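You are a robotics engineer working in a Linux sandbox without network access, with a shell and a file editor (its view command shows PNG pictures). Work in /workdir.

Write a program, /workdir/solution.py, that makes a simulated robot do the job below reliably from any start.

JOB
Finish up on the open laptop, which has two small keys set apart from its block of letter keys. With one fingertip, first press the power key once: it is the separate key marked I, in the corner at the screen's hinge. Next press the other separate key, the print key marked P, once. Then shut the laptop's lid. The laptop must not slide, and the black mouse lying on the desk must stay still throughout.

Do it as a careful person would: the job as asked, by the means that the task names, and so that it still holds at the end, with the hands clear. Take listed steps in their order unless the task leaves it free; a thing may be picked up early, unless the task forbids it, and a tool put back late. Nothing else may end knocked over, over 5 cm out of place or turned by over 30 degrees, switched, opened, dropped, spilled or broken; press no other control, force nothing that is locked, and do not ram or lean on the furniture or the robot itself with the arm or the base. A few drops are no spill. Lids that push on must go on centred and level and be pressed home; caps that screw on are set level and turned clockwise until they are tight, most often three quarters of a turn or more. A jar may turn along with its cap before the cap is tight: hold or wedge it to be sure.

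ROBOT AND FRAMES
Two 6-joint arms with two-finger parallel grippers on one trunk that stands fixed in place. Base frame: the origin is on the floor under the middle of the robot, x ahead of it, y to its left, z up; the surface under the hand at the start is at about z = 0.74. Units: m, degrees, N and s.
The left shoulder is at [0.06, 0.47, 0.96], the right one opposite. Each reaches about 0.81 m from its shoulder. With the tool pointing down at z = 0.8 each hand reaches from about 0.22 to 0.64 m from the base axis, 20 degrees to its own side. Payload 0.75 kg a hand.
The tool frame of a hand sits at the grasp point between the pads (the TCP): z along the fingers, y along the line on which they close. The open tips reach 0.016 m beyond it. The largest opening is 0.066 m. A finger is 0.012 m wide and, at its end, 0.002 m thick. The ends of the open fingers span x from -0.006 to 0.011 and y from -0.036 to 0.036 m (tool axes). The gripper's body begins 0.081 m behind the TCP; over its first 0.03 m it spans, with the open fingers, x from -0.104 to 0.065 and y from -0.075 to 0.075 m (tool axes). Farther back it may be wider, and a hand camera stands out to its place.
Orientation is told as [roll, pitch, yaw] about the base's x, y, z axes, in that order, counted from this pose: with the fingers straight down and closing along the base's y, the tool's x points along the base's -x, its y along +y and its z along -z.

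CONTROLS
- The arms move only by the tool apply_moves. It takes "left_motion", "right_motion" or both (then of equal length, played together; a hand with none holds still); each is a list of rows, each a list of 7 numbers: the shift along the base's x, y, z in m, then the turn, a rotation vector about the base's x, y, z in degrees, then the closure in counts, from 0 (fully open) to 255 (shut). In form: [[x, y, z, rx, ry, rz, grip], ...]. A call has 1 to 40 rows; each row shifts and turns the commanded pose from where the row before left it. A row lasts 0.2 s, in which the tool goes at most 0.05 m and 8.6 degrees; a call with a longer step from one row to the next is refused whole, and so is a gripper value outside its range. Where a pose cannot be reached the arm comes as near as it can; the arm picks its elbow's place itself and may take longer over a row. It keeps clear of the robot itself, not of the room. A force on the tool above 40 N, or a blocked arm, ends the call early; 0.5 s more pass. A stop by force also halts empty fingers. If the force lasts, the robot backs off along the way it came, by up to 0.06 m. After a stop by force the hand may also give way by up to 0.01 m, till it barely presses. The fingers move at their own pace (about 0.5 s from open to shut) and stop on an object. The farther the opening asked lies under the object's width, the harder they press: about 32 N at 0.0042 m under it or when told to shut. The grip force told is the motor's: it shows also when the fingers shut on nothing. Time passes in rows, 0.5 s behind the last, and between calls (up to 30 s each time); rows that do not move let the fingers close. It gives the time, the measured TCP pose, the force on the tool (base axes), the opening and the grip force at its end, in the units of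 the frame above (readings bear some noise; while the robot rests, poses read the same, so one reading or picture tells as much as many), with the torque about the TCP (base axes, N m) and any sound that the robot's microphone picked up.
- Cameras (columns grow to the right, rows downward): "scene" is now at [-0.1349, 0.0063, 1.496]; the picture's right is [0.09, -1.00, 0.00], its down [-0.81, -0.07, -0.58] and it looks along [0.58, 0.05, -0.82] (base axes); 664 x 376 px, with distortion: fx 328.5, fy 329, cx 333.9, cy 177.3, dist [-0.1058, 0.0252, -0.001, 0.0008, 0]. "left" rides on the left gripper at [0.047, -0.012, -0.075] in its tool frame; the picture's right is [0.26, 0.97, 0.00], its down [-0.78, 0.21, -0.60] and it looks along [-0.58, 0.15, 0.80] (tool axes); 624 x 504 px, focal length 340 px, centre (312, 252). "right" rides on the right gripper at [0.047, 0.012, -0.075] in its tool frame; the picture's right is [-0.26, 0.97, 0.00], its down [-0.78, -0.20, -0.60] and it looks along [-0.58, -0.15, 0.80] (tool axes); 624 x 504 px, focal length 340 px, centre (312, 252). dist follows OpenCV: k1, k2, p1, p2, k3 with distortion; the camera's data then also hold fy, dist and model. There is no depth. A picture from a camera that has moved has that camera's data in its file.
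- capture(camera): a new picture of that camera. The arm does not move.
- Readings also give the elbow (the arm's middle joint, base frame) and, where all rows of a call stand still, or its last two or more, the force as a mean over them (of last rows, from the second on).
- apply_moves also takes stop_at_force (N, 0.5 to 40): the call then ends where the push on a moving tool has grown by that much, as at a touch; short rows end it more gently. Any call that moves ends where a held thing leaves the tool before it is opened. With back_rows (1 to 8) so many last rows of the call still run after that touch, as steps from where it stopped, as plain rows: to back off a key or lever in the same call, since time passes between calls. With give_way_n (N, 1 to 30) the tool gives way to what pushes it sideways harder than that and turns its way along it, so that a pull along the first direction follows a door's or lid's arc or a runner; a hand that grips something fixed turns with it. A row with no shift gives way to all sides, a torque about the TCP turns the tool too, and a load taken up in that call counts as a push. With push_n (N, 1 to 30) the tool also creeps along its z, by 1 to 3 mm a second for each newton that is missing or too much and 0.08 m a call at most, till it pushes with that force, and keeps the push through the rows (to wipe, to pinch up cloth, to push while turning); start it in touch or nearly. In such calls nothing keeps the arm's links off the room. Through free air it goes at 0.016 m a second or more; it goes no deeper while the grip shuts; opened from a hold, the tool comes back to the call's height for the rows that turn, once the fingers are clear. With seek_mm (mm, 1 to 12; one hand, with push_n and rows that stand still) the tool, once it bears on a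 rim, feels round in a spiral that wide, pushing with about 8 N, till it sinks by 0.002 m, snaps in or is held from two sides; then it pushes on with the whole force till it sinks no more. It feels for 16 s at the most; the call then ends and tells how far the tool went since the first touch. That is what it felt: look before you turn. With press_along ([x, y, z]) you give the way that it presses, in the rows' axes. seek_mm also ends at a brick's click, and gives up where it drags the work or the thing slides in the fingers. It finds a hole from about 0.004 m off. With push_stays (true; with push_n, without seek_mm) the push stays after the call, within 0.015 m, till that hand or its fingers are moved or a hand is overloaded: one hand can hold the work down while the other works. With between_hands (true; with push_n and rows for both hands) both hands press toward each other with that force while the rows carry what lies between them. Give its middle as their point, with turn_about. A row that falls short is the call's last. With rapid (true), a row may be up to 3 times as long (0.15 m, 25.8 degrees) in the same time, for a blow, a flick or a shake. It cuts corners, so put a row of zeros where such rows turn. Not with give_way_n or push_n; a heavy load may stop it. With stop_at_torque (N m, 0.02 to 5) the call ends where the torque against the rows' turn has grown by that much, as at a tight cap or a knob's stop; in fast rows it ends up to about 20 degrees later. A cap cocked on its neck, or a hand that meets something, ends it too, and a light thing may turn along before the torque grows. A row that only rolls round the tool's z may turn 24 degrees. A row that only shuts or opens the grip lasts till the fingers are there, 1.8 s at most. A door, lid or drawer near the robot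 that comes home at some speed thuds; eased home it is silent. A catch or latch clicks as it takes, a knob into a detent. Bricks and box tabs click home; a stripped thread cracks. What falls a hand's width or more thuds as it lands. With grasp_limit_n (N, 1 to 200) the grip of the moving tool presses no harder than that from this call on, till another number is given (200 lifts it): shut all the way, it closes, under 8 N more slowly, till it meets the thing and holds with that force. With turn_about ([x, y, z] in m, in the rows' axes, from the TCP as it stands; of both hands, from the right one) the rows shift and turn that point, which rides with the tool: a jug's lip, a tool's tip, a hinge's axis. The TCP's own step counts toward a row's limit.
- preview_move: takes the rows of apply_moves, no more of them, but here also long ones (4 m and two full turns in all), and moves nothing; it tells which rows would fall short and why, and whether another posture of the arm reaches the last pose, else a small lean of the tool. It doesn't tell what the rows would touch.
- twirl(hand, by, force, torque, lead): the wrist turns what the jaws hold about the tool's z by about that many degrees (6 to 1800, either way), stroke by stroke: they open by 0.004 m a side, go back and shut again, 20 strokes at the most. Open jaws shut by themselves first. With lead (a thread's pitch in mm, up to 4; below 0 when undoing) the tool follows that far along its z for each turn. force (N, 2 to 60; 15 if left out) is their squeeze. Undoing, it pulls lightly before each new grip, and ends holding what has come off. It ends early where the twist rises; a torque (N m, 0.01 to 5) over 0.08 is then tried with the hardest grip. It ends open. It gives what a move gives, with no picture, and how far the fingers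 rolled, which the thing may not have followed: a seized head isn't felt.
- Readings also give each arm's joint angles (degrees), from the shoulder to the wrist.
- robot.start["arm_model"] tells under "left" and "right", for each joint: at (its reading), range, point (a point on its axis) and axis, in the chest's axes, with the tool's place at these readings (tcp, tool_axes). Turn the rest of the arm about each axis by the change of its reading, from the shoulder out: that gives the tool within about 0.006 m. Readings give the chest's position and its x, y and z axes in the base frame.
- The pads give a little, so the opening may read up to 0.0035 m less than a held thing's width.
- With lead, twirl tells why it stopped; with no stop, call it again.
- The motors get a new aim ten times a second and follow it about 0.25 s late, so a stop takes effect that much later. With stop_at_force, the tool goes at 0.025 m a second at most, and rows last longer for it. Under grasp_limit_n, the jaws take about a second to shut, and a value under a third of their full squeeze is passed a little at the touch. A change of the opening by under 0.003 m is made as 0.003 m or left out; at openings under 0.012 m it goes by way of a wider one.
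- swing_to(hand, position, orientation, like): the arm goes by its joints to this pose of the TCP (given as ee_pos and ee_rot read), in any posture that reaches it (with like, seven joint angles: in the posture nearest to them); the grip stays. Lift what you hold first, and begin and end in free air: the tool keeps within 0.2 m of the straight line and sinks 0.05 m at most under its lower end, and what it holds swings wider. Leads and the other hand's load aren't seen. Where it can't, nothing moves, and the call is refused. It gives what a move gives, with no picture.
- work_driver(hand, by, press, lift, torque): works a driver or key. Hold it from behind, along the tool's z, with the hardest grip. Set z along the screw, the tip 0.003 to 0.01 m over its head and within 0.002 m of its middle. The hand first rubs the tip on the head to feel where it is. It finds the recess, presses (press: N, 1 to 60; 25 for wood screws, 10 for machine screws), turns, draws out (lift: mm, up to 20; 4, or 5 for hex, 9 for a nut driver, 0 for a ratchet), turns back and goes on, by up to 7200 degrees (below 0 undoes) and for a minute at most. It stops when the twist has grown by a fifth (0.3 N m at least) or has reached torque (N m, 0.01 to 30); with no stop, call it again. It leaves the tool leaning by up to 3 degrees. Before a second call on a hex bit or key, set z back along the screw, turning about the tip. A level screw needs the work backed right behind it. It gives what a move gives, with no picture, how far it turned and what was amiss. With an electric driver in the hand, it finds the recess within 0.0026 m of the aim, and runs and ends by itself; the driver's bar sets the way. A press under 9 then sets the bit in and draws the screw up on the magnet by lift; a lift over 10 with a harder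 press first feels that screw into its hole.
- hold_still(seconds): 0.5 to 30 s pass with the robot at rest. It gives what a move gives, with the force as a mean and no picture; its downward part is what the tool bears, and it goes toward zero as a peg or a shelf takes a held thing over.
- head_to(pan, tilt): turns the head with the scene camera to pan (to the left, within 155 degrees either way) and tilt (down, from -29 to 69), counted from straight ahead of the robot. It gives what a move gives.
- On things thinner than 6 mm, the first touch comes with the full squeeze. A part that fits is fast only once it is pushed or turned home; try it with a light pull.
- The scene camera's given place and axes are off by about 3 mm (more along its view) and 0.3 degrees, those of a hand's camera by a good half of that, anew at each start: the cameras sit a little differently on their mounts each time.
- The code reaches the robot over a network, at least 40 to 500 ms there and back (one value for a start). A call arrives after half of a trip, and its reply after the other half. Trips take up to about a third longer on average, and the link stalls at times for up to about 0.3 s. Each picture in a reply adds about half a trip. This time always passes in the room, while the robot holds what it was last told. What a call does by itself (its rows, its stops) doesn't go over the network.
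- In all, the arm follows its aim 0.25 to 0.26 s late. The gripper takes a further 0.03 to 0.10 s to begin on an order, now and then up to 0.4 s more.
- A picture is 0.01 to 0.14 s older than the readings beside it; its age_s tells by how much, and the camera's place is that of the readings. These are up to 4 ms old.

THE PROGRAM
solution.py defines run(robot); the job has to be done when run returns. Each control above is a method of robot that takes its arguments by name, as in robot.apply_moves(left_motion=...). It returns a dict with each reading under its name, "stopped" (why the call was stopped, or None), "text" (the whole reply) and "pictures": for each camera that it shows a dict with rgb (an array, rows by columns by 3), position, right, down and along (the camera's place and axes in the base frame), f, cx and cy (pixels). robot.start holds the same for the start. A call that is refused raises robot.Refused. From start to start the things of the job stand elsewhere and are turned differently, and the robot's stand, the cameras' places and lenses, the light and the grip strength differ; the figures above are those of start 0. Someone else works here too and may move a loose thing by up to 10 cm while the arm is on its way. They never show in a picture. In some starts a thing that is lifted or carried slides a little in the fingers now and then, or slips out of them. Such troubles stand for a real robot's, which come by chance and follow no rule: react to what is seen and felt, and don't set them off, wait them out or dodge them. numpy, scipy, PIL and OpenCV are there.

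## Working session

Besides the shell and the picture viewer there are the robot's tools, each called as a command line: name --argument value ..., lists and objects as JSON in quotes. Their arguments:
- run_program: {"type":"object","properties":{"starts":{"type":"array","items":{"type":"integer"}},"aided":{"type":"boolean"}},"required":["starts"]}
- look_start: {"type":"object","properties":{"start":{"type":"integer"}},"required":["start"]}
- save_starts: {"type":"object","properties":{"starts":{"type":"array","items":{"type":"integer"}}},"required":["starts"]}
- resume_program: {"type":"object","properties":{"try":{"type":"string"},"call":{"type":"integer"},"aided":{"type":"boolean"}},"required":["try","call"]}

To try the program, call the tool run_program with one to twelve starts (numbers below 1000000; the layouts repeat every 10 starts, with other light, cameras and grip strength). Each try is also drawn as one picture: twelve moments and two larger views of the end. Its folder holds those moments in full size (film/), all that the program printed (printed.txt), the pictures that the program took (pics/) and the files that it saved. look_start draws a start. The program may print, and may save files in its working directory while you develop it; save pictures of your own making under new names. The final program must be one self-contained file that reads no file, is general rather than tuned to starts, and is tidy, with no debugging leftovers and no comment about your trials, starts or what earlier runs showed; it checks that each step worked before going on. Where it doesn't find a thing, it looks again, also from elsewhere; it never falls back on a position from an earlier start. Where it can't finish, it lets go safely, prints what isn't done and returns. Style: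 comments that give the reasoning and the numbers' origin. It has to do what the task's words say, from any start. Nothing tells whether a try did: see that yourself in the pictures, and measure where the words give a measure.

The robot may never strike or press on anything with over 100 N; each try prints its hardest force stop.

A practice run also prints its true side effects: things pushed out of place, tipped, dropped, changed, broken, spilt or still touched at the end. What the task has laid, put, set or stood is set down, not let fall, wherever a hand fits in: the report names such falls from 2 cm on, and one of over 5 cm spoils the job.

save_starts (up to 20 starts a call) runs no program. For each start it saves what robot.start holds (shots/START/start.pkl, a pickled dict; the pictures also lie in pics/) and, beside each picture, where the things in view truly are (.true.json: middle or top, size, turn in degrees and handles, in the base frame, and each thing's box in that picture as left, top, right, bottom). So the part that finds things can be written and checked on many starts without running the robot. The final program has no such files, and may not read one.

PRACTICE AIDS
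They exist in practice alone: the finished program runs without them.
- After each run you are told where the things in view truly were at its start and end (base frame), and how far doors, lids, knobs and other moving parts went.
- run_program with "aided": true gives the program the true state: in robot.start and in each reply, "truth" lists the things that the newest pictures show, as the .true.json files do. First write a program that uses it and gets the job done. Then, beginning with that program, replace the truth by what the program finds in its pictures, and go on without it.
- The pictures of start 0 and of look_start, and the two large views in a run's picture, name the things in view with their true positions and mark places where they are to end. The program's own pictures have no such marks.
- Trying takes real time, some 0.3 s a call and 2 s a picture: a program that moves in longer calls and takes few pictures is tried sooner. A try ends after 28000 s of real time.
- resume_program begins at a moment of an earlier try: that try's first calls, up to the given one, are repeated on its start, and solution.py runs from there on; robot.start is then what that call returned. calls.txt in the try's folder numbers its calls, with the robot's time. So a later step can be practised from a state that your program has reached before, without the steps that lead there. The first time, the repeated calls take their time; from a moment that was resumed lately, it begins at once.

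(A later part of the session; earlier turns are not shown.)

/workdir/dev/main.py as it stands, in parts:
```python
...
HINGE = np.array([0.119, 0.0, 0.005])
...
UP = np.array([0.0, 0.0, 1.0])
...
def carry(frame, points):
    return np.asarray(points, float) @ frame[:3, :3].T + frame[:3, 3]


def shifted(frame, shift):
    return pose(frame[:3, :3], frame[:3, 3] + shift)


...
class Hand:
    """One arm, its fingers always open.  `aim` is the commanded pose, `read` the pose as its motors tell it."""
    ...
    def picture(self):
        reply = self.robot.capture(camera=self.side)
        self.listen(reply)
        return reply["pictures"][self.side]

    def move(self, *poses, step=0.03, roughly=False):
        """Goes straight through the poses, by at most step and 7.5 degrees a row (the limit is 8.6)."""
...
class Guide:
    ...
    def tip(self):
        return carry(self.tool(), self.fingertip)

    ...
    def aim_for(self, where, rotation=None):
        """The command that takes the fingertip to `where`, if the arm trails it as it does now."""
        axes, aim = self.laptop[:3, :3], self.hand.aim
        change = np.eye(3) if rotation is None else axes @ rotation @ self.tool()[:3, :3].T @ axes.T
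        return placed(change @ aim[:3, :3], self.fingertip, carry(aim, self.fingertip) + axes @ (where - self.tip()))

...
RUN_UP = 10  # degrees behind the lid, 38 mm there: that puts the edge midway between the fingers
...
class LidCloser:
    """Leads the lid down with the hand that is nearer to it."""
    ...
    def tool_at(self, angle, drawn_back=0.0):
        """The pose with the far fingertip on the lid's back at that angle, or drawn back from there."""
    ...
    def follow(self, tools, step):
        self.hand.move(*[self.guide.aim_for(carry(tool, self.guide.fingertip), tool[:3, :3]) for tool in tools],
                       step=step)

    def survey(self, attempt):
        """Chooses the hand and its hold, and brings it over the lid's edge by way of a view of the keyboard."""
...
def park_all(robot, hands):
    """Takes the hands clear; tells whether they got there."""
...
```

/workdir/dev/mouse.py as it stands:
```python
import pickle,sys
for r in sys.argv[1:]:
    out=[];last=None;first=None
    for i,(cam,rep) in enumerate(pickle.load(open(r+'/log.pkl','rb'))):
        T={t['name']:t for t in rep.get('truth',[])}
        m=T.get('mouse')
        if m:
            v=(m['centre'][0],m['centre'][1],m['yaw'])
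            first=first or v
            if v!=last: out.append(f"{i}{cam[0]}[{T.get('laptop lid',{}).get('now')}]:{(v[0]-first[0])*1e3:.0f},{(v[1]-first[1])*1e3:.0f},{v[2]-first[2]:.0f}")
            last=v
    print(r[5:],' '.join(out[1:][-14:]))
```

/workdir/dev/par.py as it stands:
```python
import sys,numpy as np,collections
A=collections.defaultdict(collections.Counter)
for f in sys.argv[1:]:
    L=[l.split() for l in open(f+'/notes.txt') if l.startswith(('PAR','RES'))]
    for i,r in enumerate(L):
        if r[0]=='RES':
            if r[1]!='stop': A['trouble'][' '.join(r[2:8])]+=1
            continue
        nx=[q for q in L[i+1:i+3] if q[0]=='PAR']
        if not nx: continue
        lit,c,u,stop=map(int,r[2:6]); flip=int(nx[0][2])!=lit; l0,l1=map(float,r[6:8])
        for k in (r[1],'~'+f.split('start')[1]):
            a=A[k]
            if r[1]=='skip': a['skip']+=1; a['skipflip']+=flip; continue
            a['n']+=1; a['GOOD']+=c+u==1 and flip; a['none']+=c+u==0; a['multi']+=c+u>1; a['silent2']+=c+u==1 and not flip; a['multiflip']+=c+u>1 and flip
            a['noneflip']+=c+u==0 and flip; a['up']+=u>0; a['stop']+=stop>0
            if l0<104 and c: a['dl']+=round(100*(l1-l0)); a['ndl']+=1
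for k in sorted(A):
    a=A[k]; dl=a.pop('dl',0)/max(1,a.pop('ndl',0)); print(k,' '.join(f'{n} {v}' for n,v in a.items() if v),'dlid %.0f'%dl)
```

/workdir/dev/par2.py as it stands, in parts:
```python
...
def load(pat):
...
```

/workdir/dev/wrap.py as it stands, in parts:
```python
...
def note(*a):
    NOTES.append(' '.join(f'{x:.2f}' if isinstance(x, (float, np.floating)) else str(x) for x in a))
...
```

run_program --starts '[50,51,52,53,54,55,56,57,58,59]' --aided true

```text
start 50: the program ran to its end; ended at 95 s after 66 calls; force stops 0; side effects: none; picture: runs/041_start50/film.png
truly, at the start (base frame, m): laptop power key middle [0.472, -0.07, 0.759], slid to -0.0 (shut 0.0, open 0.003); laptop print key middle [0.41, -0.07, 0.759], slid to -0.0 (shut 0.0, open 0.003); laptop lid middle [0.524, 0.08, 0.88], turned to 100.2 degrees (shut 0.0, open 105.0); mouse middle [0.397, -0.207, 0.76], turned 130.0 degrees; laptop middle [0.38, 0.08, 0.751], turned -90.0 degrees; desk mat middle [0.38, 0.0, 0.741], turned -90.0 degrees; laptop cord middle [0.513, 0.225, 0.745]
truly, at the end (base frame, m): laptop lid middle [0.379, 0.08, 0.767], turned to -0.0 degrees (shut 0.0, open 105.0); mouse middle [0.399, -0.208, 0.76], turned 129.0 degrees; newspaper middle [0.56, 0.52, 0.896], its own corners [[0.436, 0.712, 0.896], [0.429, 0.332, 0.896], [0.684, 0.328, 0.897], [0.691, 0.708, 0.897]], 100% lying open; brush water cup middle [0.515, -0.365, 0.781], turned 0.0 degrees; scanner lid middle [0.574, 0.524, 0.89], turned to -0.0 degrees (shut 0.0, open 70.0)
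truly, parts that move: laptop power key slides from 0 (shut) to 3 (open) mm: -0 at the start, -0 to 3 on the way, -0 at the end; laptop print key slides from 0 (shut) to 3 (open) mm: -0 at the start, -0 to 3 on the way, -0 at the end; laptop lid turns from 0 (shut) to 105 (open) degrees: 100.2 at the start, -0 to 101.2 on the way, -0 at the end; scanner lid turns from 0 (shut) to 70 (open) degrees: -0 at the start, -0 to -0 on the way, -0 at the end; printer output tray slides from 0 (shut) to 85 (open) mm: 75 at the start, 75 to 75 on the way, 75 at the end
Both keys were pressed and the lid is shut.

start 51: the program ran to its end; ended at 144 s after 80 calls; force stops 1, the hardest at 40 N; side effects: none; picture: runs/041_start51/film.png
truly, at the start (base frame, m): laptop power key middle [0.472, -0.07, 0.759], slid to -0.0 (shut 0.0, open 0.003); laptop print key middle [0.41, -0.07, 0.759], slid to -0.0 (shut 0.0, open 0.003); laptop lid middle [0.524, 0.08, 0.88], turned to 100.2 degrees (shut 0.0, open 105.0); mouse middle [0.467, -0.17, 0.76], turned 19.0 degrees; laptop middle [0.38, 0.08, 0.751], turned -90.0 degrees; desk mat middle [0.38, 0.0, 0.741], turned -90.0 degrees
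truly, at the end (base frame, m): laptop lid middle [0.379, 0.08, 0.767], turned to -0.0 degrees (shut 0.0, open 105.0); mouse middle [0.466, -0.17, 0.76], turned 20.0 degrees; brush water cup middle [0.515, -0.365, 0.781], turned 0.0 degrees; newspaper middle [0.56, 0.52, 0.896], its own corners [[0.436, 0.712, 0.896], [0.429, 0.332, 0.896], [0.684, 0.328, 0.897], [0.691, 0.708, 0.897]], 100% lying open; laptop middle [0.379, 0.08, 0.751], turned -90.0 degrees
truly, parts that move: laptop power key slides from 0 (shut) to 3 (open) mm: -0 at the start, -0 to 3 on the way, -0 at the end; laptop print key slides from 0 (shut) to 3 (open) mm: -0 at the start, -0 to 3 on the way, -0 at the end; laptop lid turns from 0 (shut) to 105 (open) degrees: 100.2 at the start, -0 to 100.7 on the way, -0 at the end; scanner lid turns from 0 (shut) to 70 (open) degrees: -0 at the start, -0 to -0 on the way, -0 at the end; printer output tray slides from 0 (shut) to 85 (open) mm: 75 at the start, 75 to 75 on the way, 75 at the end
While trying to shut the lid: the left arm fell short (stopped in row 2 (left hand): the force on the tool passed its limit at 40 N (the readings are from after the stop); the commanded pose is now the measured one).
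Both keys were pressed and the lid is shut.

start 52: the program ran to its end; ended at 176 s after 93 calls; force stops 0; side effects: none; picture: runs/041_start52/film.png
truly, at the start (base frame, m): laptop power key middle [0.472, -0.12, 0.759], slid to -0.0 (shut 0.0, open 0.003); laptop print key middle [0.41, -0.12, 0.759], slid to -0.0 (shut 0.0, open 0.003); laptop lid middle [0.524, 0.03, 0.88], turned to 100.2 degrees (shut 0.0, open 105.0); mouse middle [0.464, -0.258, 0.76], turned -166.0 degrees; laptop middle [0.38, 0.03, 0.751], turned -90.0 degrees; desk mat middle [0.38, -0.05, 0.741], turned -90.0 degrees; laptop cord middle [0.513, 0.175, 0.745]
truly, at the end (base frame, m): laptop lid middle [0.379, 0.028, 0.767], turned to -0.0 degrees (shut 0.0, open 105.0); mouse middle [0.467, -0.261, 0.76], turned -165.0 degrees; newspaper middle [0.56, 0.47, 0.896], its own corners [[0.436, 0.662, 0.896], [0.429, 0.282, 0.896], [0.684, 0.278, 0.897], [0.691, 0.658, 0.897]], 100% lying open; scanner lid middle [0.574, 0.474, 0.89], turned to -0.0 degrees (shut 0.0, open 70.0); sheet of paper middle [0.57, 0.505, 0.897], its own corners [[0.484, 0.665, 0.897], [0.448, 0.37, 0.897], [0.656, 0.345, 0.896], [0.692, 0.64, 0.896]], 100% lying open; printer output tray middle [0.42, 0.505, 0.761], slid to 0.075 (shut 0.0, open 0.085)
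truly, parts that move: laptop power key slides from 0 (shut) to 3 (open) mm: -0 at the start, -0 to 3 on the way, -0 at the end; laptop print key slides from 0 (shut) to 3 (open) mm: -0 at the start, -0 to 3 on the way, -0 at the end; laptop lid turns from 0 (shut) to 105 (open) degrees: 100.2 at the start, -0 to 100.9 on the way, -0 at the end; scanner lid turns from 0 (shut) to 70 (open) degrees: -0 at the start, -0 to -0 on the way, -0 at the end; printer output tray slides from 0 (shut) to 85 (open) mm: 75 at the start, 75 to 75 on the way, 75 at the end
While trying to shut the lid: the lid's edge is not under the hand.
While trying to shut the lid: the lid's edge is not under the hand.
While trying to shut the lid: the lid's edge is not under the hand.
Both keys were pressed and the lid is shut.

start 53: the program ran to its end; ended at 105 s after 70 calls; force stops 0; side effects: none; picture: runs/041_start53/film.png
truly, at the start (base frame, m): laptop power key middle [0.472, -0.07, 0.759], slid to -0.0 (shut 0.0, open 0.003); laptop print key middle [0.41, -0.07, 0.759], slid to -0.0 (shut 0.0, open 0.003); laptop lid middle [0.524, 0.08, 0.88], turned to 100.1 degrees (shut 0.0, open 105.0); mouse middle [0.319, -0.184, 0.76], turned 131.0 degrees; desk mat middle [0.38, 0.0, 0.741], turned -90.0 degrees; laptop middle [0.38, 0.08, 0.751], turned -90.0 degrees
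truly, at the end (base frame, m): laptop lid middle [0.38, 0.079, 0.767], turned to -0.0 degrees (shut 0.0, open 105.0); mouse middle [0.321, -0.186, 0.76], turned 131.0 degrees; newspaper middle [0.56, 0.52, 0.896], its own corners [[0.436, 0.712, 0.896], [0.429, 0.332, 0.896], [0.684, 0.328, 0.897], [0.691, 0.708, 0.897]], 100% lying open; brush water cup middle [0.515, -0.365, 0.781], turned 0.0 degrees; gift box lid middle [0.31, -0.59, 0.764], turned -82.0 degrees
truly, parts that move: laptop power key slides from 0 (shut) to 3 (open) mm: -0 at the start, -0 to 3 on the way, -0 at the end; laptop print key slides from 0 (shut) to 3 (open) mm: -0 at the start, -0 to 3 on the way, -0 at the end; laptop lid turns from 0 (shut) to 105 (open) degrees: 100.1 at the start, -0 to 101.1 on the way, -0 at the end; scanner lid turns from 0 (shut) to 70 (open) degrees: -0 at the start, -0 to -0 on the way, -0 at the end; printer output tray slides from 0 (shut) to 85 (open) mm: 75 at the start, 75 to 75 on the way, 75 at the end
The power key clicked 2 times in its one stroke.
Both keys were pressed and the lid is shut.

start 54: the program ran to its end; ended at 132 s after 84 calls; force stops 1, the hardest at 40 N; side effects: none; picture: runs/041_start54/film.png
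truly, at the start (base frame, m): laptop power key middle [0.522, -0.07, 0.759], slid to -0.0 (shut 0.0, open 0.003); laptop print key middle [0.46, -0.07, 0.759], slid to -0.0 (shut 0.0, open 0.003); laptop lid middle [0.574, 0.08, 0.88], turned to 100.2 degrees (shut 0.0, open 105.0); mouse middle [0.501, -0.194, 0.76], turned 63.0 degrees; laptop middle [0.43, 0.08, 0.751], turned -90.0 degrees; desk mat middle [0.43, 0.0, 0.741], turned -90.0 degrees
truly, at the end (base frame, m): laptop lid middle [0.431, 0.079, 0.767], turned to -0.0 degrees (shut 0.0, open 105.0); mouse middle [0.503, -0.194, 0.76], turned 63.0 degrees
truly, parts that move: laptop power key slides from 0 (shut) to 3 (open) mm: -0 at the start, -0 to 3 on the way, -0 at the end; laptop print key slides from 0 (shut) to 3 (open) mm: -0 at the start, -0 to 3 on the way, -0 at the end; laptop lid turns from 0 (shut) to 105 (open) degrees: 100.2 at the start, 0 to 101 on the way, -0 at the end; scanner lid turns from 0 (shut) to 70 (open) degrees: -0 at the start, -0 to -0 on the way, -0 at the end; printer output tray slides from 0 (shut) to 85 (open) mm: 75 at the start, 75 to 75 on the way, 75 at the end
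While trying to shut the lid: the left arm fell short (stopped in row 4 (left hand): the force on the tool passed its limit at 40 N (the readings are from after the stop); the commanded pose is now the measured one).
Both keys were pressed and the lid is shut.

start 55: the program ran to its end; ended at 105 s after 66 calls; force stops 0; side effects: none; picture: runs/041_start55/film.png
truly, at the start (base frame, m): laptop power key middle [0.472, -0.07, 0.759], slid to -0.0 (shut 0.0, open 0.003); laptop print key middle [0.41, -0.07, 0.759], slid to -0.0 (shut 0.0, open 0.003); laptop lid middle [0.524, 0.08, 0.88], turned to 100.1 degrees (shut 0.0, open 105.0); mouse middle [0.334, -0.213, 0.76], turned 178.0 degrees; desk mat middle [0.38, 0.0, 0.741], turned -90.0 degrees; laptop middle [0.38, 0.08, 0.751], turned -90.0 degrees
truly, at the end (base frame, m): laptop lid middle [0.379, 0.08, 0.767], turned to -0.0 degrees (shut 0.0, open 105.0); mouse middle [0.332, -0.214, 0.76], turned 177.0 degrees; brush water cup middle [0.515, -0.365, 0.781], turned 0.0 degrees; newspaper middle [0.56, 0.52, 0.896], its own corners [[0.436, 0.712, 0.896], [0.429, 0.332, 0.896], [0.684, 0.328, 0.897], [0.691, 0.708, 0.897]], 100% lying open; laptop middle [0.379, 0.08, 0.751], turned -90.0 degrees
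truly, parts that move: laptop power key slides from 0 (shut) to 3 (open) mm: -0 at the start, -0 to 3 on the way, -0 at the end; laptop print key slides from 0 (shut) to 3 (open) mm: -0 at the start, -0 to 3 on the way, -0 at the end; laptop lid turns from 0 (shut) to 105 (open) degrees: 100.1 at the start, 0 to 100.8 on the way, -0 at the end; scanner lid turns from 0 (shut) to 70 (open) degrees: -0 at the start, -0 to -0 on the way, -0 at the end; printer output tray slides from 0 (shut) to 85 (open) mm: 75 at the start, 75 to 75 on the way, 75 at the end
Both keys were pressed and the lid is shut.

start 56: the program ran to its end; ended at 105 s after 70 calls; force stops 0; side effects: none; picture: runs/041_start56/film.png
truly, at the start (base frame, m): laptop power key middle [0.472, -0.12, 0.759], slid to -0.0 (shut 0.0, open 0.003); laptop print key middle [0.41, -0.12, 0.759], slid to -0.0 (shut 0.0, open 0.003); laptop lid middle [0.524, 0.03, 0.88], turned to 100.1 degrees (shut 0.0, open 105.0); mouse middle [0.351, -0.281, 0.76], turned 107.0 degrees; laptop middle [0.38, 0.03, 0.751], turned -90.0 degrees; desk mat middle [0.38, -0.05, 0.741], turned -90.0 degrees; laptop cord middle [0.513, 0.175, 0.745]
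truly, at the end (base frame, m): laptop lid middle [0.379, 0.03, 0.767], turned to -0.0 degrees (shut 0.0, open 105.0); mouse middle [0.351, -0.282, 0.76], turned 107.0 degrees; newspaper middle [0.56, 0.47, 0.896], its own corners [[0.436, 0.662, 0.896], [0.429, 0.282, 0.896], [0.684, 0.278, 0.897], [0.691, 0.658, 0.897]], 100% lying open; scanner lid middle [0.574, 0.474, 0.89], turned to -0.0 degrees (shut 0.0, open 70.0); printer output tray middle [0.42, 0.505, 0.761], slid to 0.075 (shut 0.0, open 0.085); sheet of paper middle [0.57, 0.505, 0.897], its own corners [[0.484, 0.665, 0.897], [0.448, 0.37, 0.897], [0.656, 0.345, 0.896], [0.692, 0.64, 0.896]], 100% lying open; brush water cup middle [0.515, -0.415, 0.781], turned 0.0 degrees
truly, parts that move: laptop power key slides from 0 (shut) to 3 (open) mm: -0 at the start, -0 to 3 on the way, -0 at the end; laptop print key slides from 0 (shut) to 3 (open) mm: -0 at the start, -0 to 3 on the way, -0 at the end; laptop lid turns from 0 (shut) to 105 (open) degrees: 100.1 at the start, -0 to 101.5 on the way, -0 at the end; scanner lid turns from 0 (shut) to 70 (open) degrees: -0 at the start, -0 to -0 on the way, -0 at the end; printer output tray slides from 0 (shut) to 85 (open) mm: 75 at the start, 75 to 75 on the way, 75 at the end
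Both keys were pressed and the lid is shut.

start 57: the program ran to its end; ended at 93 s after 66 calls; force stops 0; side effects: none; picture: runs/041_start57/film.png
truly, at the start (base frame, m): laptop power key middle [0.472, -0.07, 0.759], slid to -0.0 (shut 0.0, open 0.003); laptop print key middle [0.41, -0.07, 0.759], slid to -0.0 (shut 0.0, open 0.003); laptop lid middle [0.524, 0.08, 0.88], turned to 100.1 degrees (shut 0.0, open 105.0); mouse middle [0.327, -0.163, 0.76], turned 81.0 degrees; laptop middle [0.38, 0.08, 0.751], turned -90.0 degrees; desk mat middle [0.38, 0.0, 0.741], turned -90.0 degrees
truly, at the end (base frame, m): laptop lid middle [0.379, 0.08, 0.767], turned to -0.0 degrees (shut 0.0, open 105.0); mouse middle [0.327, -0.165, 0.76], turned 82.0 degrees; newspaper middle [0.56, 0.52, 0.896], its own corners [[0.436, 0.712, 0.896], [0.429, 0.332, 0.896], [0.684, 0.328, 0.897], [0.691, 0.708, 0.897]], 100% lying open; brush water cup middle [0.515, -0.365, 0.781], turned 0.0 degrees; laptop middle [0.379, 0.08, 0.751], turned -90.0 degrees
truly, parts that move: laptop power key slides from 0 (shut) to 3 (open) mm: -0 at the start, -0 to 3 on the way, -0 at the end; laptop print key slides from 0 (shut) to 3 (open) mm: -0 at the start, -0 to 3 on the way, -0 at the end; laptop lid turns from 0 (shut) to 105 (open) degrees: 100.1 at the start, 0 to 102 on the way, -0 at the end; scanner lid turns from 0 (shut) to 70 (open) degrees: -0 at the start, -0 to -0 on the way, -0 at the end; printer output tray slides from 0 (shut) to 85 (open) mm: 75 at the start, 75 to 75 on the way, 75 at the end
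Both keys were pressed and the lid is shut.

start 58: the program ran to its end; ended at 89 s after 63 calls; force stops 0; side effects: none; picture: runs/041_start58/film.png
truly, at the start (base frame, m): laptop power key middle [0.472, -0.02, 0.759], slid to -0.0 (shut 0.0, open 0.003); laptop print key middle [0.41, -0.02, 0.759], slid to -0.0 (shut 0.0, open 0.003); laptop lid middle [0.524, 0.13, 0.88], turned to 100.2 degrees (shut 0.0, open 105.0); mouse middle [0.335, -0.16, 0.76], turned -152.0 degrees; desk mat middle [0.38, 0.05, 0.741], turned -90.0 degrees; laptop middle [0.38, 0.13, 0.751], turned -90.0 degrees
truly, at the end (base frame, m): laptop lid middle [0.38, 0.13, 0.767], turned to -0.0 degrees (shut 0.0, open 105.0); mouse middle [0.337, -0.16, 0.76], turned -152.0 degrees; gift box lid middle [0.31, -0.54, 0.764], turned -82.0 degrees; laptop middle [0.38, 0.13, 0.751], turned -90.0 degrees; brush water cup middle [0.515, -0.315, 0.781], turned 0.0 degrees; gift box middle [0.31, -0.54, 0.754], turned -82.0 degrees
truly, parts that move: laptop power key slides from 0 (shut) to 3 (open) mm: -0 at the start, -0 to 3 on the way, -0 at the end; laptop print key slides from 0 (shut) to 3 (open) mm: -0 at the start, -0 to 3 on the way, -0 at the end; laptop lid turns from 0 (shut) to 105 (open) degrees: 100.2 at the start, -0 to 101.1 on the way, -0 at the end; scanner lid turns from 0 (shut) to 70 (open) degrees: -0 at the start, -0 to -0 on the way, -0 at the end; printer output tray slides from 0 (shut) to 85 (open) mm: 75 at the start, 75 to 75 on the way, 75 at the end
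The power key clicked 2 times in its one stroke.
The power key clicked, but the screen is dark.
Both keys were pressed and the lid is shut.

start 59: the program ran to its end; ended at 99 s after 64 calls; force stops 0; side effects: none; picture: runs/041_start59/film.png
truly, at the start (base frame, m): laptop power key middle [0.472, -0.07, 0.759], slid to -0.0 (shut 0.0, open 0.003); laptop print key middle [0.41, -0.07, 0.759], slid to -0.0 (shut 0.0, open 0.003); laptop lid middle [0.524, 0.08, 0.88], turned to 100.2 degrees (shut 0.0, open 105.0); mouse middle [0.482, -0.222, 0.76], turned -8.0 degrees; laptop middle [0.38, 0.08, 0.751], turned -90.0 degrees; desk mat middle [0.38, 0.0, 0.741], turned -90.0 degrees
truly, at the end (base frame, m): laptop lid middle [0.379, 0.08, 0.767], turned to -0.0 degrees (shut 0.0, open 105.0); mouse middle [0.483, -0.222, 0.76], turned -8.0 degrees; newspaper middle [0.56, 0.52, 0.896], its own corners [[0.436, 0.712, 0.896], [0.429, 0.332, 0.896], [0.684, 0.328, 0.897], [0.691, 0.708, 0.897]], 100% lying open; brush water cup middle [0.515, -0.365, 0.781], turned 0.0 degrees; laptop middle [0.379, 0.08, 0.751], turned -90.0 degrees
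truly, parts that move: laptop power key slides from 0 (shut) to 3 (open) mm: -0 at the start, -0 to 3 on the way, -0 at the end; laptop print key slides from 0 (shut) to 3 (open) mm: -0 at the start, -0 to 3 on the way, -0 at the end; laptop lid turns from 0 (shut) to 105 (open) degrees: 100.2 at the start, -0 to 101.3 on the way, -0 at the end; scanner lid turns from 0 (shut) to 70 (open) degrees: -0 at the start, -0 to -0 on the way, -0 at the end; printer output tray slides from 0 (shut) to 85 (open) mm: 75 at the start, 75 to 75 on the way, 75 at the end
The power key clicked 2 times in its one stroke.
Both keys were pressed and the lid is shut.
```

```bash
cd /workdir; for d in runs/041*; do echo "== $d"; grep -E "HOVER|heard" $d/notes.txt | cut -c1-60 | tr '\n' '|'; echo; grep -E "FOLLOW|SURVEY|EASE|EXC|STOP" $d/notes.txt | grep -v SURVEY | cut -c1-130; done; python dev/mouse.py runs/041*
```

```text
== runs/041_start50
HOVER [3.9 2.5 6. ] rot [-1.6  0.8  0.4]|    heard: click call 13|HOVER [3.  2.7 6.2] rot [-0.   0.6  0.1]|    heard: click call 20|
FOLLOW angle 101.00 lean 20 left r 305.43 ang 100.40 y 128.51 h 292.91 [-17.2, 7.3, -7.4] lid 101.2
FOLLOW angle 101.00 lean 20 left r 281.58 ang 104.77 y 118.62 h 264.78 [3.9, -1.2, 6.8] lid 101.2
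FOLLOW angle 103.60 lean 20 left r 216.00 ang 115.96 y 103.46 h 186.71 [2.6, -0.6, 5.9] lid 101.2
FOLLOW angle 103.60 lean 20 left r 178.56 ang 8.77 y 101.52 h 19.73 [3.3, -1.7, 5.7] lid 7.3
EASE_HOME angle 8.77 lean 20 left r 176.91 ang 1.09 y 102.57 h -4.12 [1.0, 1.0, 12.0] lid -0.0
== runs/041_start51
HOVER [3.2 3.1 4.3] rot [-1.1  1.1  0.1]|    heard: click call 13|HOVER [3.9 3.6 8.9] rot [0.6 0.5 0.2]|    heard: click call 20|
FOLLOW angle 99.50 lean 20 left r 313.63 ang 99.04 y 127.03 h 302.24 [-18.0, 7.9, -8.2] lid 100.7
FOLLOW angle 99.50 lean 20 left r 282.51 ang 103.94 y 118.04 h 266.68 [2.3, -0.4, 7.5] lid 100.7
FOLLOW angle 103.10 lean 20 left r 218.04 ang 116.28 y 102.35 h 188.01 [2.9, -1.0, 6.1] lid 100.7
FOLLOW angle 103.10 lean 20 left r 171.50 ang 5.77 y 98.51 h 9.74 [2.3, -1.8, 7.1] lid 4.4
EASE_HOME angle 5.77 lean 20 left r 170.80 ang 0.81 y 98.53 h -5.09 [-2.5, 3.5, 19.4] lid -0.0
STOPPED stopped in row 2 (left hand): the force on the tool passed its limit at 40 N (the readings are from after the stop); the c
FOLLOW angle 5.77 lean 20 left r 239.70 ang 45.45 y 109.90 h 163.33 [-9.0, 12.0, -2.5] lid -0.0
FOLLOW angle 5.77 lean 20 left r 179.09 ang 20.12 y 97.57 h 54.10 [2.4, -1.5, 5.6] lid -0.0
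FOLLOW angle 5.77 lean 20 left r 180.81 ang 8.55 y 100.36 h 19.37 [2.2, -1.8, 6.7] lid -0.0
EASE_HOME angle 5.77 lean 20 left r 178.56 ang 0.77 y 100.20 h -5.09 [1.2, 2.3, 18.6] lid -0.0
== runs/041_start52
HOVER [2.5 2.4 4.6] rot [-1.4  1.3 -0.5]|    heard: click call 13|HOVER [2.6 3.6 7.3] rot [-0.3  0.2 -0.4]|    heard: click call 20|
FOLLOW angle 99.50 lean 25 left r 309.44 ang 98.64 y 133.63 h 298.43 [-13.6, 6.4, -3.6] lid 100.9
FOLLOW angle 99.50 lean 25 left r 277.61 ang 103.20 y 125.91 h 262.77 [1.8, -0.2, 6.1] lid 100.9
EXC in survey Trouble("the lid's edge is not under the hand")
FOLLOW angle 99.50 lean 25 left r 307.47 ang 98.68 y 134.64 h 296.45 [-14.9, 8.0, -6.7] lid 100.9
FOLLOW angle 99.50 lean 25 left r 279.70 ang 103.41 y 124.32 h 264.58 [1.6, -0.1, 5.1] lid 100.9
EXC in survey Trouble("the lid's edge is not under the hand")
FOLLOW angle 99.50 lean 25 left r 315.34 ang 97.83 y 135.30 h 304.91 [-6.0, 3.9, 1.1] lid 100.9
FOLLOW angle 99.50 lean 25 left r 277.73 ang 103.56 y 127.15 h 262.49 [2.3, -0.1, 5.9] lid 100.9
EXC in survey Trouble("the lid's edge is not under the hand")
FOLLOW angle 99.50 lean 25 left r 307.01 ang 98.35 y 131.54 h 296.26 [-14.7, 8.3, -5.4] lid 100.9
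FOLLOW angle 99.50 lean 25 left r 280.55 ang 103.23 y 123.26 h 265.60 [2.3, 0.2, 6.3] lid 100.9
FOLLOW angle 106.30 lean 25 left r 212.37 ang 119.38 y 107.92 h 177.55 [-16.9, 11.3, -0.5] lid 100.9
FOLLOW angle 106.30 lean 25 left r 168.17 ang 8.13 y 105.13 h 16.29 [2.0, -1.5, 7.6] lid 6.3
EASE_HOME angle 8.13 lean 25 left r 166.70 ang 0.87 y 106.73 h -4.96 [0.4, -0.2, 19.0] lid -0.0
== runs/041_start53
HOVER [3.1 1.2 5.7] rot [-1.5  1.5 -0.1]|    heard: click, click call 13|HOVER [3.3 4.3 5.6] rot [-0.1 -0.1  0.3]|    heard: click call 20|
FOLLOW angle 101.00 lean 20 left r 300.93 ang 100.74 y 128.31 h 288.17 [-16.1, 7.6, -7.5] lid 101.1
FOLLOW angle 101.00 lean 20 left r 279.88 ang 104.53 y 118.12 h 263.43 [3.2, -1.3, 7.4] lid 101.1
FOLLOW angle 100.60 lean 20 left r 215.31 ang 112.08 y 102.33 h 192.02 [2.7, -0.8, 5.7] lid 101.1
FOLLOW angle 100.60 lean 20 left r 189.42 ang 12.68 y 93.97 h 34.09 [3.3, -2.5, 6.0] lid 11.7
EASE_HOME angle 12.68 lean 20 left r 186.56 ang 1.44 y 94.66 h -2.82 [0.9, -1.0, 13.9] lid -0.0
== runs/041_start54
HOVER [2.9 3.9 7.1] rot [-0.8  1.  -0.6]|    heard: click call 13|HOVER [3.3 2.9 8.2] rot [ 0.4 -0.2 -0.6]|    heard: click call 20|
FOLLOW angle 100.50 lean 25 left r 293.18 ang 98.01 y 115.57 h 282.82 [-16.5, 7.5, -6.3] lid 101.0
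FOLLOW angle 100.50 lean 25 left r 274.77 ang 102.86 y 113.40 h 260.38 [0.5, -0.6, 5.9] lid 101.0
FOLLOW angle 99.30 lean 25 left r 210.57 ang 110.57 y 105.15 h 189.64 [-14.4, 7.7, -1.7] lid 101.0
FOLLOW angle 99.30 lean 25 left r 189.14 ang 14.37 y 130.53 h 39.45 [1.6, -1.8, 7.0] lid 12.2
STOPPED stopped in row 4 (left hand): the force on the tool passed its limit at 40 N (the readings are from after the stop); the c
EXC in ease_home Trouble('the left arm fell short (stopped in row 4 (left hand): the force on the tool passed its limit at 40 N (t
FOLLOW angle 14.37 lean 25 left r 268.50 ang 43.17 y 102.34 h 176.20 [-8.1, 10.7, -0.5] lid -0.0
FOLLOW angle 14.37 lean 25 left r 188.29 ang 26.41 y 92.92 h 76.24 [2.1, -2.0, 5.2] lid -0.0
FOLLOW angle 14.37 lean 25 left r 184.62 ang 10.29 y 104.37 h 25.48 [2.7, -1.1, 6.1] lid -0.0
EASE_HOME angle 10.29 lean 25 left r 184.30 ang 3.07 y 105.55 h 2.37 [1.0, 0.2, 15.9] lid -0.0
== runs/041_start55
HOVER [3.1 3.4 6.2] rot [-1.2  1.9  1.3]|    heard: click call 13|HOVER [2.6 4.2 5.7] rot [-0.2  1.1  1.4]|    heard: click call 20|
FOLLOW angle 100.00 lean 20 left r 309.84 ang 99.55 y 123.80 h 298.05 [-19.7, 9.6, -8.7] lid 100.8
FOLLOW angle 100.00 lean 20 left r 281.82 ang 103.80 y 115.61 h 266.19 [4.9, -2.1, 6.8] lid 100.8
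FOLLOW angle 100.60 lean 20 left r 216.85 ang 113.13 y 98.72 h 191.91 [3.7, -2.4, 6.0] lid 100.8
FOLLOW angle 100.60 lean 20 left r 180.95 ang 10.34 y 97.80 h 24.98 [3.5, -2.8, 7.3] lid 7.7
EASE_HOME angle 10.34 lean 20 left r 179.00 ang 2.49 y 97.18 h 0.28 [2.1, -1.9, 13.2] lid -0.0
== runs/041_start56
HOVER [3.1 1.9 7.4] rot [-1.1  1.1 -0.8]|    heard: click call 13|HOVER [2.3 3.7 5.7] rot [-0.4  0.2 -0.2]|    heard: click call 20|
FOLLOW angle 100.00 lean 25 left r 295.90 ang 98.42 y 127.57 h 285.22 [-15.6, 9.5, -7.3] lid 101.5
FOLLOW angle 100.00 lean 25 left r 278.25 ang 102.61 y 118.67 h 264.03 [2.5, -2.5, 6.8] lid 101.5
FOLLOW angle 99.20 lean 25 left r 208.53 ang 111.42 y 101.04 h 186.63 [-10.9, 8.1, -0.3] lid 101.5
FOLLOW angle 99.20 lean 25 left r 190.56 ang 13.58 y 102.73 h 37.24 [1.5, -2.1, 6.8] lid 11.5
EASE_HOME angle 13.58 lean 25 left r 187.55 ang 2.57 y 101.42 h 0.91 [-0.9, -1.4, 15.7] lid -0.0
== runs/041_start57
HOVER [4.1 3.5 5.5] rot [-1.3  1.  -0.7]|    heard: click call 13|HOVER [3.5 4.4 6.3] rot [ 0.2 -0.5 -0.5]|    heard: click call 20|
FOLLOW angle 101.00 lean 20 left r 309.06 ang 100.08 y 123.46 h 296.79 [-18.4, 8.8, -7.5] lid 102.0
FOLLOW angle 101.00 lean 20 left r 280.07 ang 104.84 y 117.07 h 263.23 [2.2, -0.9, 5.8] lid 102.0
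FOLLOW angle 104.60 lean 20 left r 218.57 ang 117.19 y 104.18 h 186.92 [1.2, -0.1, 5.8] lid 102.0
FOLLOW angle 104.60 lean 20 left r 174.74 ang 8.21 y 113.77 h 17.47 [4.2, -1.9, 7.5] lid 7.3
EASE_HOME angle 8.21 lean 20 left r 173.11 ang 0.43 y 114.81 h -6.20 [0.5, 0.1, 13.9] lid -0.0
== runs/041_start58
HOVER [4.4 0.6 3.1] rot [-1.5  1.6  0.4]|    heard: click, click call 13|HOVER [2.5 3.5 4.7] rot [ 0.4 -0.3  0.4]|    heard: click call 20|
FOLLOW angle 100.50 lean 20 left r 315.17 ang 99.59 y 123.37 h 303.26 [-16.8, 7.1, -8.1] lid 101.1
FOLLOW angle 100.50 lean 20 left r 281.77 ang 104.32 y 113.33 h 265.52 [3.2, -1.0, 6.9] lid 101.1
FOLLOW angle 101.70 lean 20 left r 220.93 ang 114.62 y 94.09 h 193.35 [2.3, 0.4, 5.7] lid 101.1
FOLLOW angle 101.70 lean 20 left r 173.87 ang 6.13 y 90.61 h 11.05 [2.8, -0.8, 6.8] lid 3.9
EASE_HOME angle 6.13 lean 20 left r 173.10 ang 1.79 y 89.42 h -2.10 [-1.3, 2.7, 18.5] lid -0.0
== runs/041_start59
HOVER [3.3 3.  5.6] rot [-0.9  1.3  0.1]|    heard: click, click call 13|HOVER [2.6 3.5 6.6] rot [ 0.2  0.  -0.1]|    heard: click call 20|
FOLLOW angle 100.50 lean 20 left r 311.91 ang 99.80 y 118.02 h 299.85 [-19.4, 9.4, -9.5] lid 101.3
FOLLOW angle 100.50 lean 20 left r 282.64 ang 104.41 y 113.56 h 266.24 [3.4, -3.1, 7.4] lid 101.3
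FOLLOW angle 103.70 lean 20 left r 218.18 ang 116.74 y 104.44 h 187.35 [4.6, -2.2, 6.9] lid 101.3
FOLLOW angle 103.70 lean 20 left r 172.95 ang 6.89 y 115.42 h 13.26 [3.8, -2.9, 7.5] lid 5.3
EASE_HOME angle 6.89 lean 20 left r 172.10 ang 1.11 y 116.23 h -4.16 [1.2, -0.1, 14.8] lid -0.0
041_start50 23s[-0.0]:2,-1,-1
041_start51 13r[100.2]:1,0,0 20s[100.7]:0,0,0 24s[-0.0]:-1,0,1
041_start52 13r[100.5]:0,0,1 20s[100.9]:0,-1,1 35s[-0.0]:3,-3,1
041_start53 13r[100.5]:-1,0,-1 20s[101.1]:0,0,0 23s[-0.0]:2,-2,0
041_start54 13r[101.0]:0,-1,0 20s[101.0]:0,0,0 23s[-0.0]:2,0,0
041_start55 13r[100.5]:-1,0,-1 20s[100.8]:0,0,-1 23s[-0.0]:-2,-1,-1
041_start56 20s[101.5]:-1,0,0 23s[-0.0]:0,-1,0
041_start57 13r[101.5]:0,-2,1
041_start58 20s[101.1]:1,0,0 23s[-0.0]:2,0,0
041_start59 13r[100.6]:1,0,0
```

```bash
cd /workdir; for r in 024 025 026 027 028 029 030 031 033 034 035; do d=$(ls -d runs/${r}_* | head -1); echo "=== $r: $(cat runs/${r}_*/notes.txt | grep -E '^(PAR|RES)' | awk '{print $2}' | sort | uniq -c | awk '{printf "%s:%s ",$2,$1}' | cut -c1-200)"; grep -n -E "PLAN *=|VARIANTS *=|rapid|STROKES *=" -A3 $d/solution.py | cut -c1-220 | head -14; done
```

```text
=== 024: {'off'::8 {'rot'::19 {}:2 
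621:    VARIANTS = PLAN[STARTS.index(round(robot.start['right_ee_pos'][0] + 3 * robot.start['left_ee_pos'][1], 4))]
622-    def T(n, k='now', d=np.nan): return {t['name']: t for t in robot.last.get('truth', [])}.get(n, {}).get(k, d)
623-    for name, opt in VARIANTS:
624-        PRESS_TURN = turn("xyz", opt.get('rot', [12, -25, 12])) @ turn("z", 180) @ FINGERS_DOWN
--
665:PLAN = [[(str(o), dict(strokes=S, blocks=2, count=15, **o))] for o in (
666-  {}, dict(rot=[25,-25,12]), dict(rot=[25,-8,5]), dict(rot=[35,-25,0]), dict(rot=[12,-12,12]), dict(rot=[12,-25,30]),
667-  dict(rot=[12,-25,-20]), dict(rot=[20,-35,12]), dict(off=[3,0]), dict(off=[-3,0]), dict(off=[0,3]), dict(off=[0,-3]))]
668-
=== 025: I:31 P:30 
621:    VARIANTS = PLAN[STARTS.index(round(robot.start['right_ee_pos'][0] + 3 * robot.start['left_ee_pos'][1], 4))]
622-    def T(n, k='now', d=np.nan): return {t['name']: t for t in robot.last.get('truth', [])}.get(n, {}).get(k, d)
623-    for name, opt in VARIANTS:
624-        PRESS_TURN = turn("xyz", opt.get('rot', [12, -25, 12])) @ turn("z", 180) @ FINGERS_DOWN
--
666:PLAN = [[(k, dict(strokes=S, blocks=30, count=9, key=k))] for k in 'IPIPIP']
667-
668-
669-# ---- development wrapper
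=== 026: (-0.04,:3 (-0.1,:6 held:12 loaded:3 
621:    VARIANTS = PLAN[STARTS.index(round(robot.start['right_ee_pos'][0] + 3 * robot.start['left_ee_pos'][1], 4))]
622-    def T(n, k='now', d=np.nan): return {t['name']: t for t in robot.last.get('truth', [])}.get(n, {}).get(k, d)
623-    for name, opt in VARIANTS:
624-        PRESS_TURN = turn("xyz", opt.get('rot', [12, -25, 12])) @ turn("z", 180) @ FINGERS_DOWN
--
674:PLAN = [[(str(l), dict(strokes=S, blocks=6, count=12, key='I', load=l))] for l in
675-  ((-0.10, 0.125, 0.006), (-0.10, 0.125, 0.018), (-0.10, 0.125, 0.033), (-0.04, 0.125, 0.018))]
676-
677-
=== 027: trouble:7 
621:    VARIANTS = PLAN[STARTS.index(round(robot.start['right_ee_pos'][0] + 3 * robot.start['left_ee_pos'][1], 4))]
622-    rng = np.random.default_rng(int(robot.start['right_ee_pos'][0] * 1e4))
623-    def T(n, k='now', d=np.nan): return {t['name']: t for t in robot.last.get('truth', [])}.get(n, {}).get(k, d)
624-    for name, opt in VARIANTS:
--
651:PLAN = [[('A', dict(strokes=S, count=150, key='P', x=(-13, 13), y=(-10, 10)))]] * 4
652-
653-
654-# ---- development wrapper
=== 028: 2.90:2 3.00:2 3.10:1 3.20:2 3.30:2 3.40:2 3.80:1 5.40:2 5.50:2 5.60:2 5.70:1 5.80:2 5.90:1 6.00:1 6.30:1 stop:2 trouble:8 
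627:    VARIANTS = PLAN[STARTS.index(round(robot.start['right_ee_pos'][0] + 3 * robot.start['left_ee_pos'][1], 4))]
628-    rng = np.random.default_rng(int(robot.start['right_ee_pos'][0] * 1e4))
629-    def T(n, k='now', d=np.nan): return {t['name']: t for t in robot.last.get('truth', [])}.get(n, {}).get(k, d)
630-    fresh = True
--
669:PLAN = [[I, Pk]] * 12
670-
671-
672-# ---- development wrapper
=== 029: stop:38 trouble:225 
624:    VARIANTS = PLAN[STARTS.index(round(robot.start['right_ee_pos'][0] + 3 * robot.start['left_ee_pos'][1], 4))]
625-    rng = np.random.default_rng(int(robot.start['right_ee_pos'][0] * 1e4))
626-    def T(n, k='now', d=np.nan): return {t['name']: t for t in robot.last.get('truth', [])}.get(n, {}).get(k, d)
627-    for name, opt in VARIANTS:
--
668:PLAN = [[I, Pk], [Pk, I]] * 6
669-
670-
671-# ---- development wrapper
=== 030: trouble:9 
623:    VARIANTS = PLAN[STARTS.index(round(robot.start['right_ee_pos'][0] + 3 * robot.start['left_ee_pos'][1], 4))]
624-    rng = np.random.default_rng(int(robot.start['right_ee_pos'][0] * 1e4))
625-    def T(n, k='now', d=np.nan): return {t['name']: t for t in robot.last.get('truth', [])}.get(n, {}).get(k, d)
626-    troubles = 0
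--
670:PLAN = [[I]] * 12
671-
672-
673-# ---- development wrapper
=== 031: f15:166 f9:163 f9g:163 f9r:164 skip:101 slowg:163 stop:4 trouble:3 v25:157 
625:    VARIANTS = PLAN[STARTS.index(round(robot.start['right_ee_pos'][0] + 3 * robot.start['left_ee_pos'][1], 4))]
626-    rng = np.random.default_rng(int(robot.start['right_ee_pos'][0] * 1e4))
627-    def T(n, k='now', d=np.nan): return {t['name']: t for t in robot.last.get('truth', [])}.get(n, {}).get(k, d)
628-    troubles = 0; key = POWER_KEY; fresh = True; offset = np.zeros(3); names = list(VARIANTS['strokes'])
--
670:PLAN = [dict(strokes=S, count=90)] * 12
671-
672-
673-# ---- development wrapper
=== 033: 
=== 034: 
722:PLAN = [dict(name='base', rot=[12, -25, 12], tip=A),
723-        dict(name='shut_vert', rot=[0, 0, 12], tip=[3, 0, 16], grip=255),
724-        dict(name='shut_12_25', rot=[12, -25, 12], tip=[-1, 1, 16], grip=255),
725-        dict(name='shut_0_25', rot=[0, -25, 12], tip=[-1, 0, 16], grip=255),
=== 035: base:149 flat:143 half:145 lean40:146 pad:138 shut:142 skip:79 stop:7 trouble:18 
732:PLAN = dict(base=dict(rot=[12, -25, 12], tip=[-1, 34.5, 16]),
733-            half=dict(rot=[18, -25, 10], tip=[-1, 17.5, 16], grip=130),
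734-            pad=dict(rot=[12, -25, 12], tip=[-1, -17, 16], grip=130),
735-            flat=dict(rot=[0, -25, 12], tip=[-1, -17, 16], grip=130),
```

```bash
cd /workdir; sed -n 618,672p runs/031_$(ls runs | grep 031_ | head -1 | cut -d_ -f2)/solution.py | cut -c1-200; python dev/par.py runs/031* 2>&1 | tail -12 | cut -c1-200
```

```text
def run(robot):
    GRIP = [0]; raw = robot.apply_moves
    robot.apply_moves = lambda **k: raw(**{n: [r[:6] + [GRIP[0] if n[0] == 'r' else 0] for r in v] if n.endswith('motion') else v for n, v in k.items()})
    hands = left, hand = Hand(robot, "left"), Hand(robot, "right")
    for h in hands:
        h.park()
    P = KeyPresser(hand); P.find_keys(0); G = P.guide
    VARIANTS = PLAN[STARTS.index(round(robot.start['right_ee_pos'][0] + 3 * robot.start['left_ee_pos'][1], 4))]
    rng = np.random.default_rng(int(robot.start['right_ee_pos'][0] * 1e4))
    def T(n, k='now', d=np.nan): return {t['name']: t for t in robot.last.get('truth', [])}.get(n, {}).get(k, d)
    troubles = 0; key = POWER_KEY; fresh = True; offset = np.zeros(3); names = list(VARIANTS['strokes'])
    for k in range(VARIANTS['count']):
        if troubles > 3: break
        try:
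            if G is None:
                GRIP[0] = 0; hand.park(); P.find_keys(0); G = P.guide; fresh = True
            if k % len(names) == 0: rng.shuffle(names)
            sn = names[k % len(names)]; opt = VARIANTS['strokes'][sn]
            ROT = turn("xyz", opt.get('rot', [12, -25, 12])) @ turn("z", 180) @ FINGERS_DOWN
            GRIP[0] = opt.get('grip', 0)
            if fresh: G.steer(key + [-0.04, 0, 0.14], ROT, FIRST_SIGHT); G.steer(key + [-0.012, 0, 0.075], ROT)
            else: hand.move(G.aim_for(key + [-0.012, 0, 0.075], ROT), step=0.02)
            G.fingertip = FINGERTIP - [0, (0.0659 - robot.last['right_gripper_width']) / 2, 0]
            robot.log[:] = robot.log[-1:]; fresh = False
            slant = G.laptop[:3, :3].T @ hand.nod_direction()
            pic = G.steer(key + slant * 0.021 + UP * 0.024 - offset)
            lit = int(screen_is_lit(pic, G.camera()))
            hand.move(G.aim_for(key + slant * 0.021 + UP * 0.010 - offset), step=0.015)
            G.steer(key + slant * 0.021 - offset)
            for _ in range(3):
                if (G.tip() - key)[2] > 0.004: hand.nod(*np.linspace(0, key[2] + 0.002 - G.tip()[2], 4)[1:])
            l0 = T('laptop lid'); p0 = (G.tip() - key) * 1e3
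            miss = G.tip() - key - slant * ((G.tip() - key)[2] + 0.003); offset += 0.3 * miss
            c0 = hand.clicks; stop = 0
            if norm(miss) < 0.0045 and p0[2] > -1.5:
                try: hand.nod(*opt['go']((G.tip() - key)[2] + 0.0028))
                except Trouble: stop = 1
            else: sn = 'skip'
            c1, p1 = hand.clicks, (G.tip() - key) * 1e3
            try: hand.nod(0.035, 0.055)
            except Trouble: stop = 2; hand.nod(0.035, 0.055)
            note('PAR', sn, lit, c1 - c0, hand.clicks - c1, stop, l0, T('laptop lid'), *p0, *p1)
            if stop: note('RES stop'); G = None
        except (Trouble, robot.Refused) as e:
            note('RES trouble', str(e)[:100]); G = None; troubles += 1
    GRIP[0] = 0; hand.park()
def slow(over, step=0.001): return lambda now: np.linspace(0, -now - over, max(1, int(round((now + over) / step))) + 1)[1:]
def fast(over): return lambda now: [-now - over]
def tap(over): return lambda now: [-now - over, 0.01]
STARTS=[0.5829, 0.812, 0.7698, 0.6206, 0.6595, 0.8176, 0.619, 0.8, 0.5632, 0.6077, 0.5901, 0.5701]
S = dict(f9=dict(go=fast(0.009)), f9g=dict(go=fast(0.009), grip=24), v25=dict(go=slow(0.008, 0.005)), slowg=dict(go=slow(0.007), grip=24),
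         f15=dict(go=fast(0.015)), f9r=dict(go=fast(0.009), rot=[24, -20, 8]))
PLAN = [dict(strokes=S, count=90)] * 12


~1 n 82 GOOD 72 multi 8 silent2 2 multiflip 3 skip 6 dlid 41
~11 n 84 GOOD 72 multi 7 silent2 5 multiflip 4 skip 5 dlid 39
~14 n 70 GOOD 54 none 1 multi 5 silent2 10 multiflip 3 noneflip 1 skip 18 dlid 44
~19 n 87 GOOD 71 multi 13 silent2 3 multiflip 5 skip 2 dlid 56
~21 n 83 GOOD 74 multi 7 silent2 2 multiflip 3 skip 6 dlid 32
~24 n 81 GOOD 65 multi 12 silent2 4 multiflip 3 skip 8 dlid 55
~29 n 87 GOOD 72 multi 10 silent2 5 multiflip 3 skip 2 dlid 54
~31 n 85 GOOD 65 multi 14 silent2 6 multiflip 3 skip 4 dlid 40
~34 n 75 GOOD 63 multi 9 silent2 3 multiflip 4 up 1 stop 1 skip 13 dlid 55
~39 n 83 GOOD 72 multi 8 silent2 3 stop 2 skip 6 dlid 43
~4 n 69 GOOD 53 multi 7 silent2 9 multiflip 2 skip 20 dlid 56
~9 n 80 GOOD 58 multi 14 silent2 8 multiflip 5 stop 1 skip 9 dlid 54
```

```bash
cd /workdir; cat > dev/edgepics.py <<'E'
import sys,pickle,numpy as np,cv2
ims=[]
for r,k in [a.split(':') for a in sys.argv[1:]]:
    L=pickle.load(open(f'runs/{r}/log.pkl','rb'))
    idx=[i for i,(c,rep) in enumerate(L) if c!='scene' and i>20 and L[i-1][0]==c]
    cam,rep=L[idx[int(k)]]
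    ims.append(cv2.resize(rep['pictures'][cam]['rgb'],None,fx=0.7,fy=0.7,interpolation=cv2.INTER_AREA))
cv2.imwrite('dev/t.png',np.hstack(ims)[...,::-1])
E
python dev/edgepics.py 041_start52:0 041_start57:0 032_start40:0
```

```text
(no output)
```

View /workdir/dev/t.png

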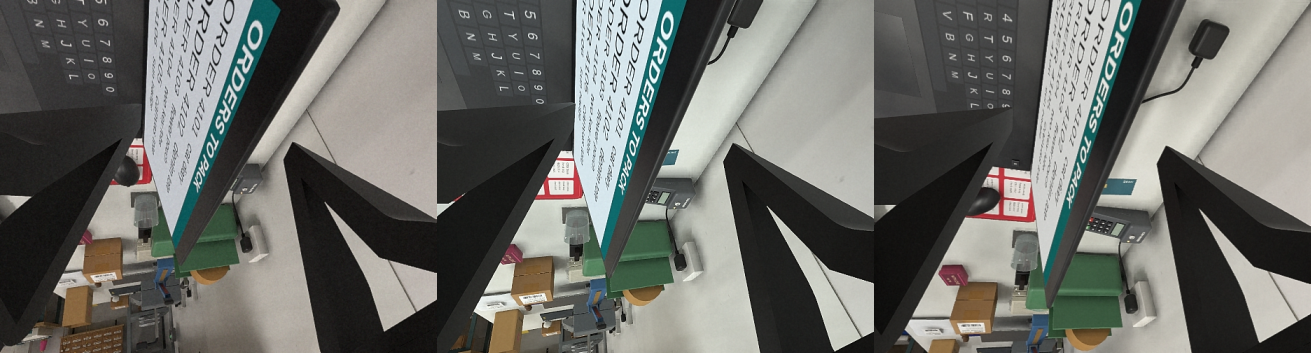

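```bash
cd /workdir; cat > dev/exp42.py <<'E'

def run(robot):
    hands = Hand(robot, "left"), Hand(robot, "right")
    park_all(robot, hands)
    C = LidCloser(robot, hands)
    try: C.survey(0)
    except Trouble: pass
    C.follow([C.tool_at(C.angle + RUN_UP, 0.07)], 0.015); C.hand.picture()
    robot.capture(camera="scene")
    def T(n): return {t['name']: t for t in robot.last.get('truth', [])}.get(n, {})
    m0, l0 = T('mouse'), T('laptop')
    def rec(tag):
        m, l = T('mouse'), T('laptop'); t = C.guide.tip() - HINGE
        note('REC', tag, T('laptop lid').get('now'), norm(t[[0, 2]]) * 1e3, np.degrees(np.arctan2(t[2], -t[0])), t[1] * 1e3, *(np.subtract(m['centre'], m0['centre']) * 1e3), m['yaw'] - m0['yaw'], *C.hand.force)
    start = C.angle + RUN_UP
    C.follow([C.tool_at(start, 0.07), C.tool_at(start)], 0.012); rec('in')
    angles = np.r_[np.arange(start, max(6, C.angle - 5), -1.0), np.arange(C.angle - 5, 6, -2.0)]
    aims = [C.guide.aim_for(carry(t, C.guide.fingertip), t[:3, :3]) for t in map(C.tool_at, angles)]
    try:
        for i in range(0, len(aims), 5):
            C.hand.move(*aims[i:i + 5], step=0.02); rec('arc')
        hand, free = C.hand, C.hand.force[2]
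        for _ in range(20):
            before = hand.read[2, 3]
            hand.move(shifted(hand.aim, -0.003 * UP), step=0.001); rec('ease')
            free = min(free, hand.force[2])
            if before - hand.read[2, 3] < 0.0015 and hand.force[2] > free + 4: break
        hand.move(shifted(hand.aim, 0.06 * UP)); rec('lift')
    except Trouble: rec('stop')
E
cat dev/main.py dev/exp42.py dev/wrap.py > solution.py
cat > dev/rec.py <<'E'
import sys,glob,numpy as np
for d in sorted(glob.glob(f'runs/{sys.argv[1]}_*')):
    R=[l.split()[1:] for l in open(d+'/notes.txt') if l.startswith('REC')]
    last=np.zeros(3); lr=R[0]; out=[]
    for r in R:
        v=np.array(r[1:],float); m=v[[4,5,7]]
        if (m!=last).any(): out.append(f"{r[0][0]}{v[0]:.0f}(dr{v[1]-float(lr[2]):+.0f}):{m[0]:.0f},{m[1]:.0f},{m[2]:.0f}")
        last=m; lr=r
    arc=[np.array(r[1:],float) for r in R if r[0] in('in','arc')]
    print(d[9:],f'|{np.hypot(*last[:2]):.1f}|',' '.join(out),'  r',' '.join(f'{v[1]:.0f}' for v in arc),R[-1][0],'Fz',R[-2][-1])
E
```

```text
(no output)
```

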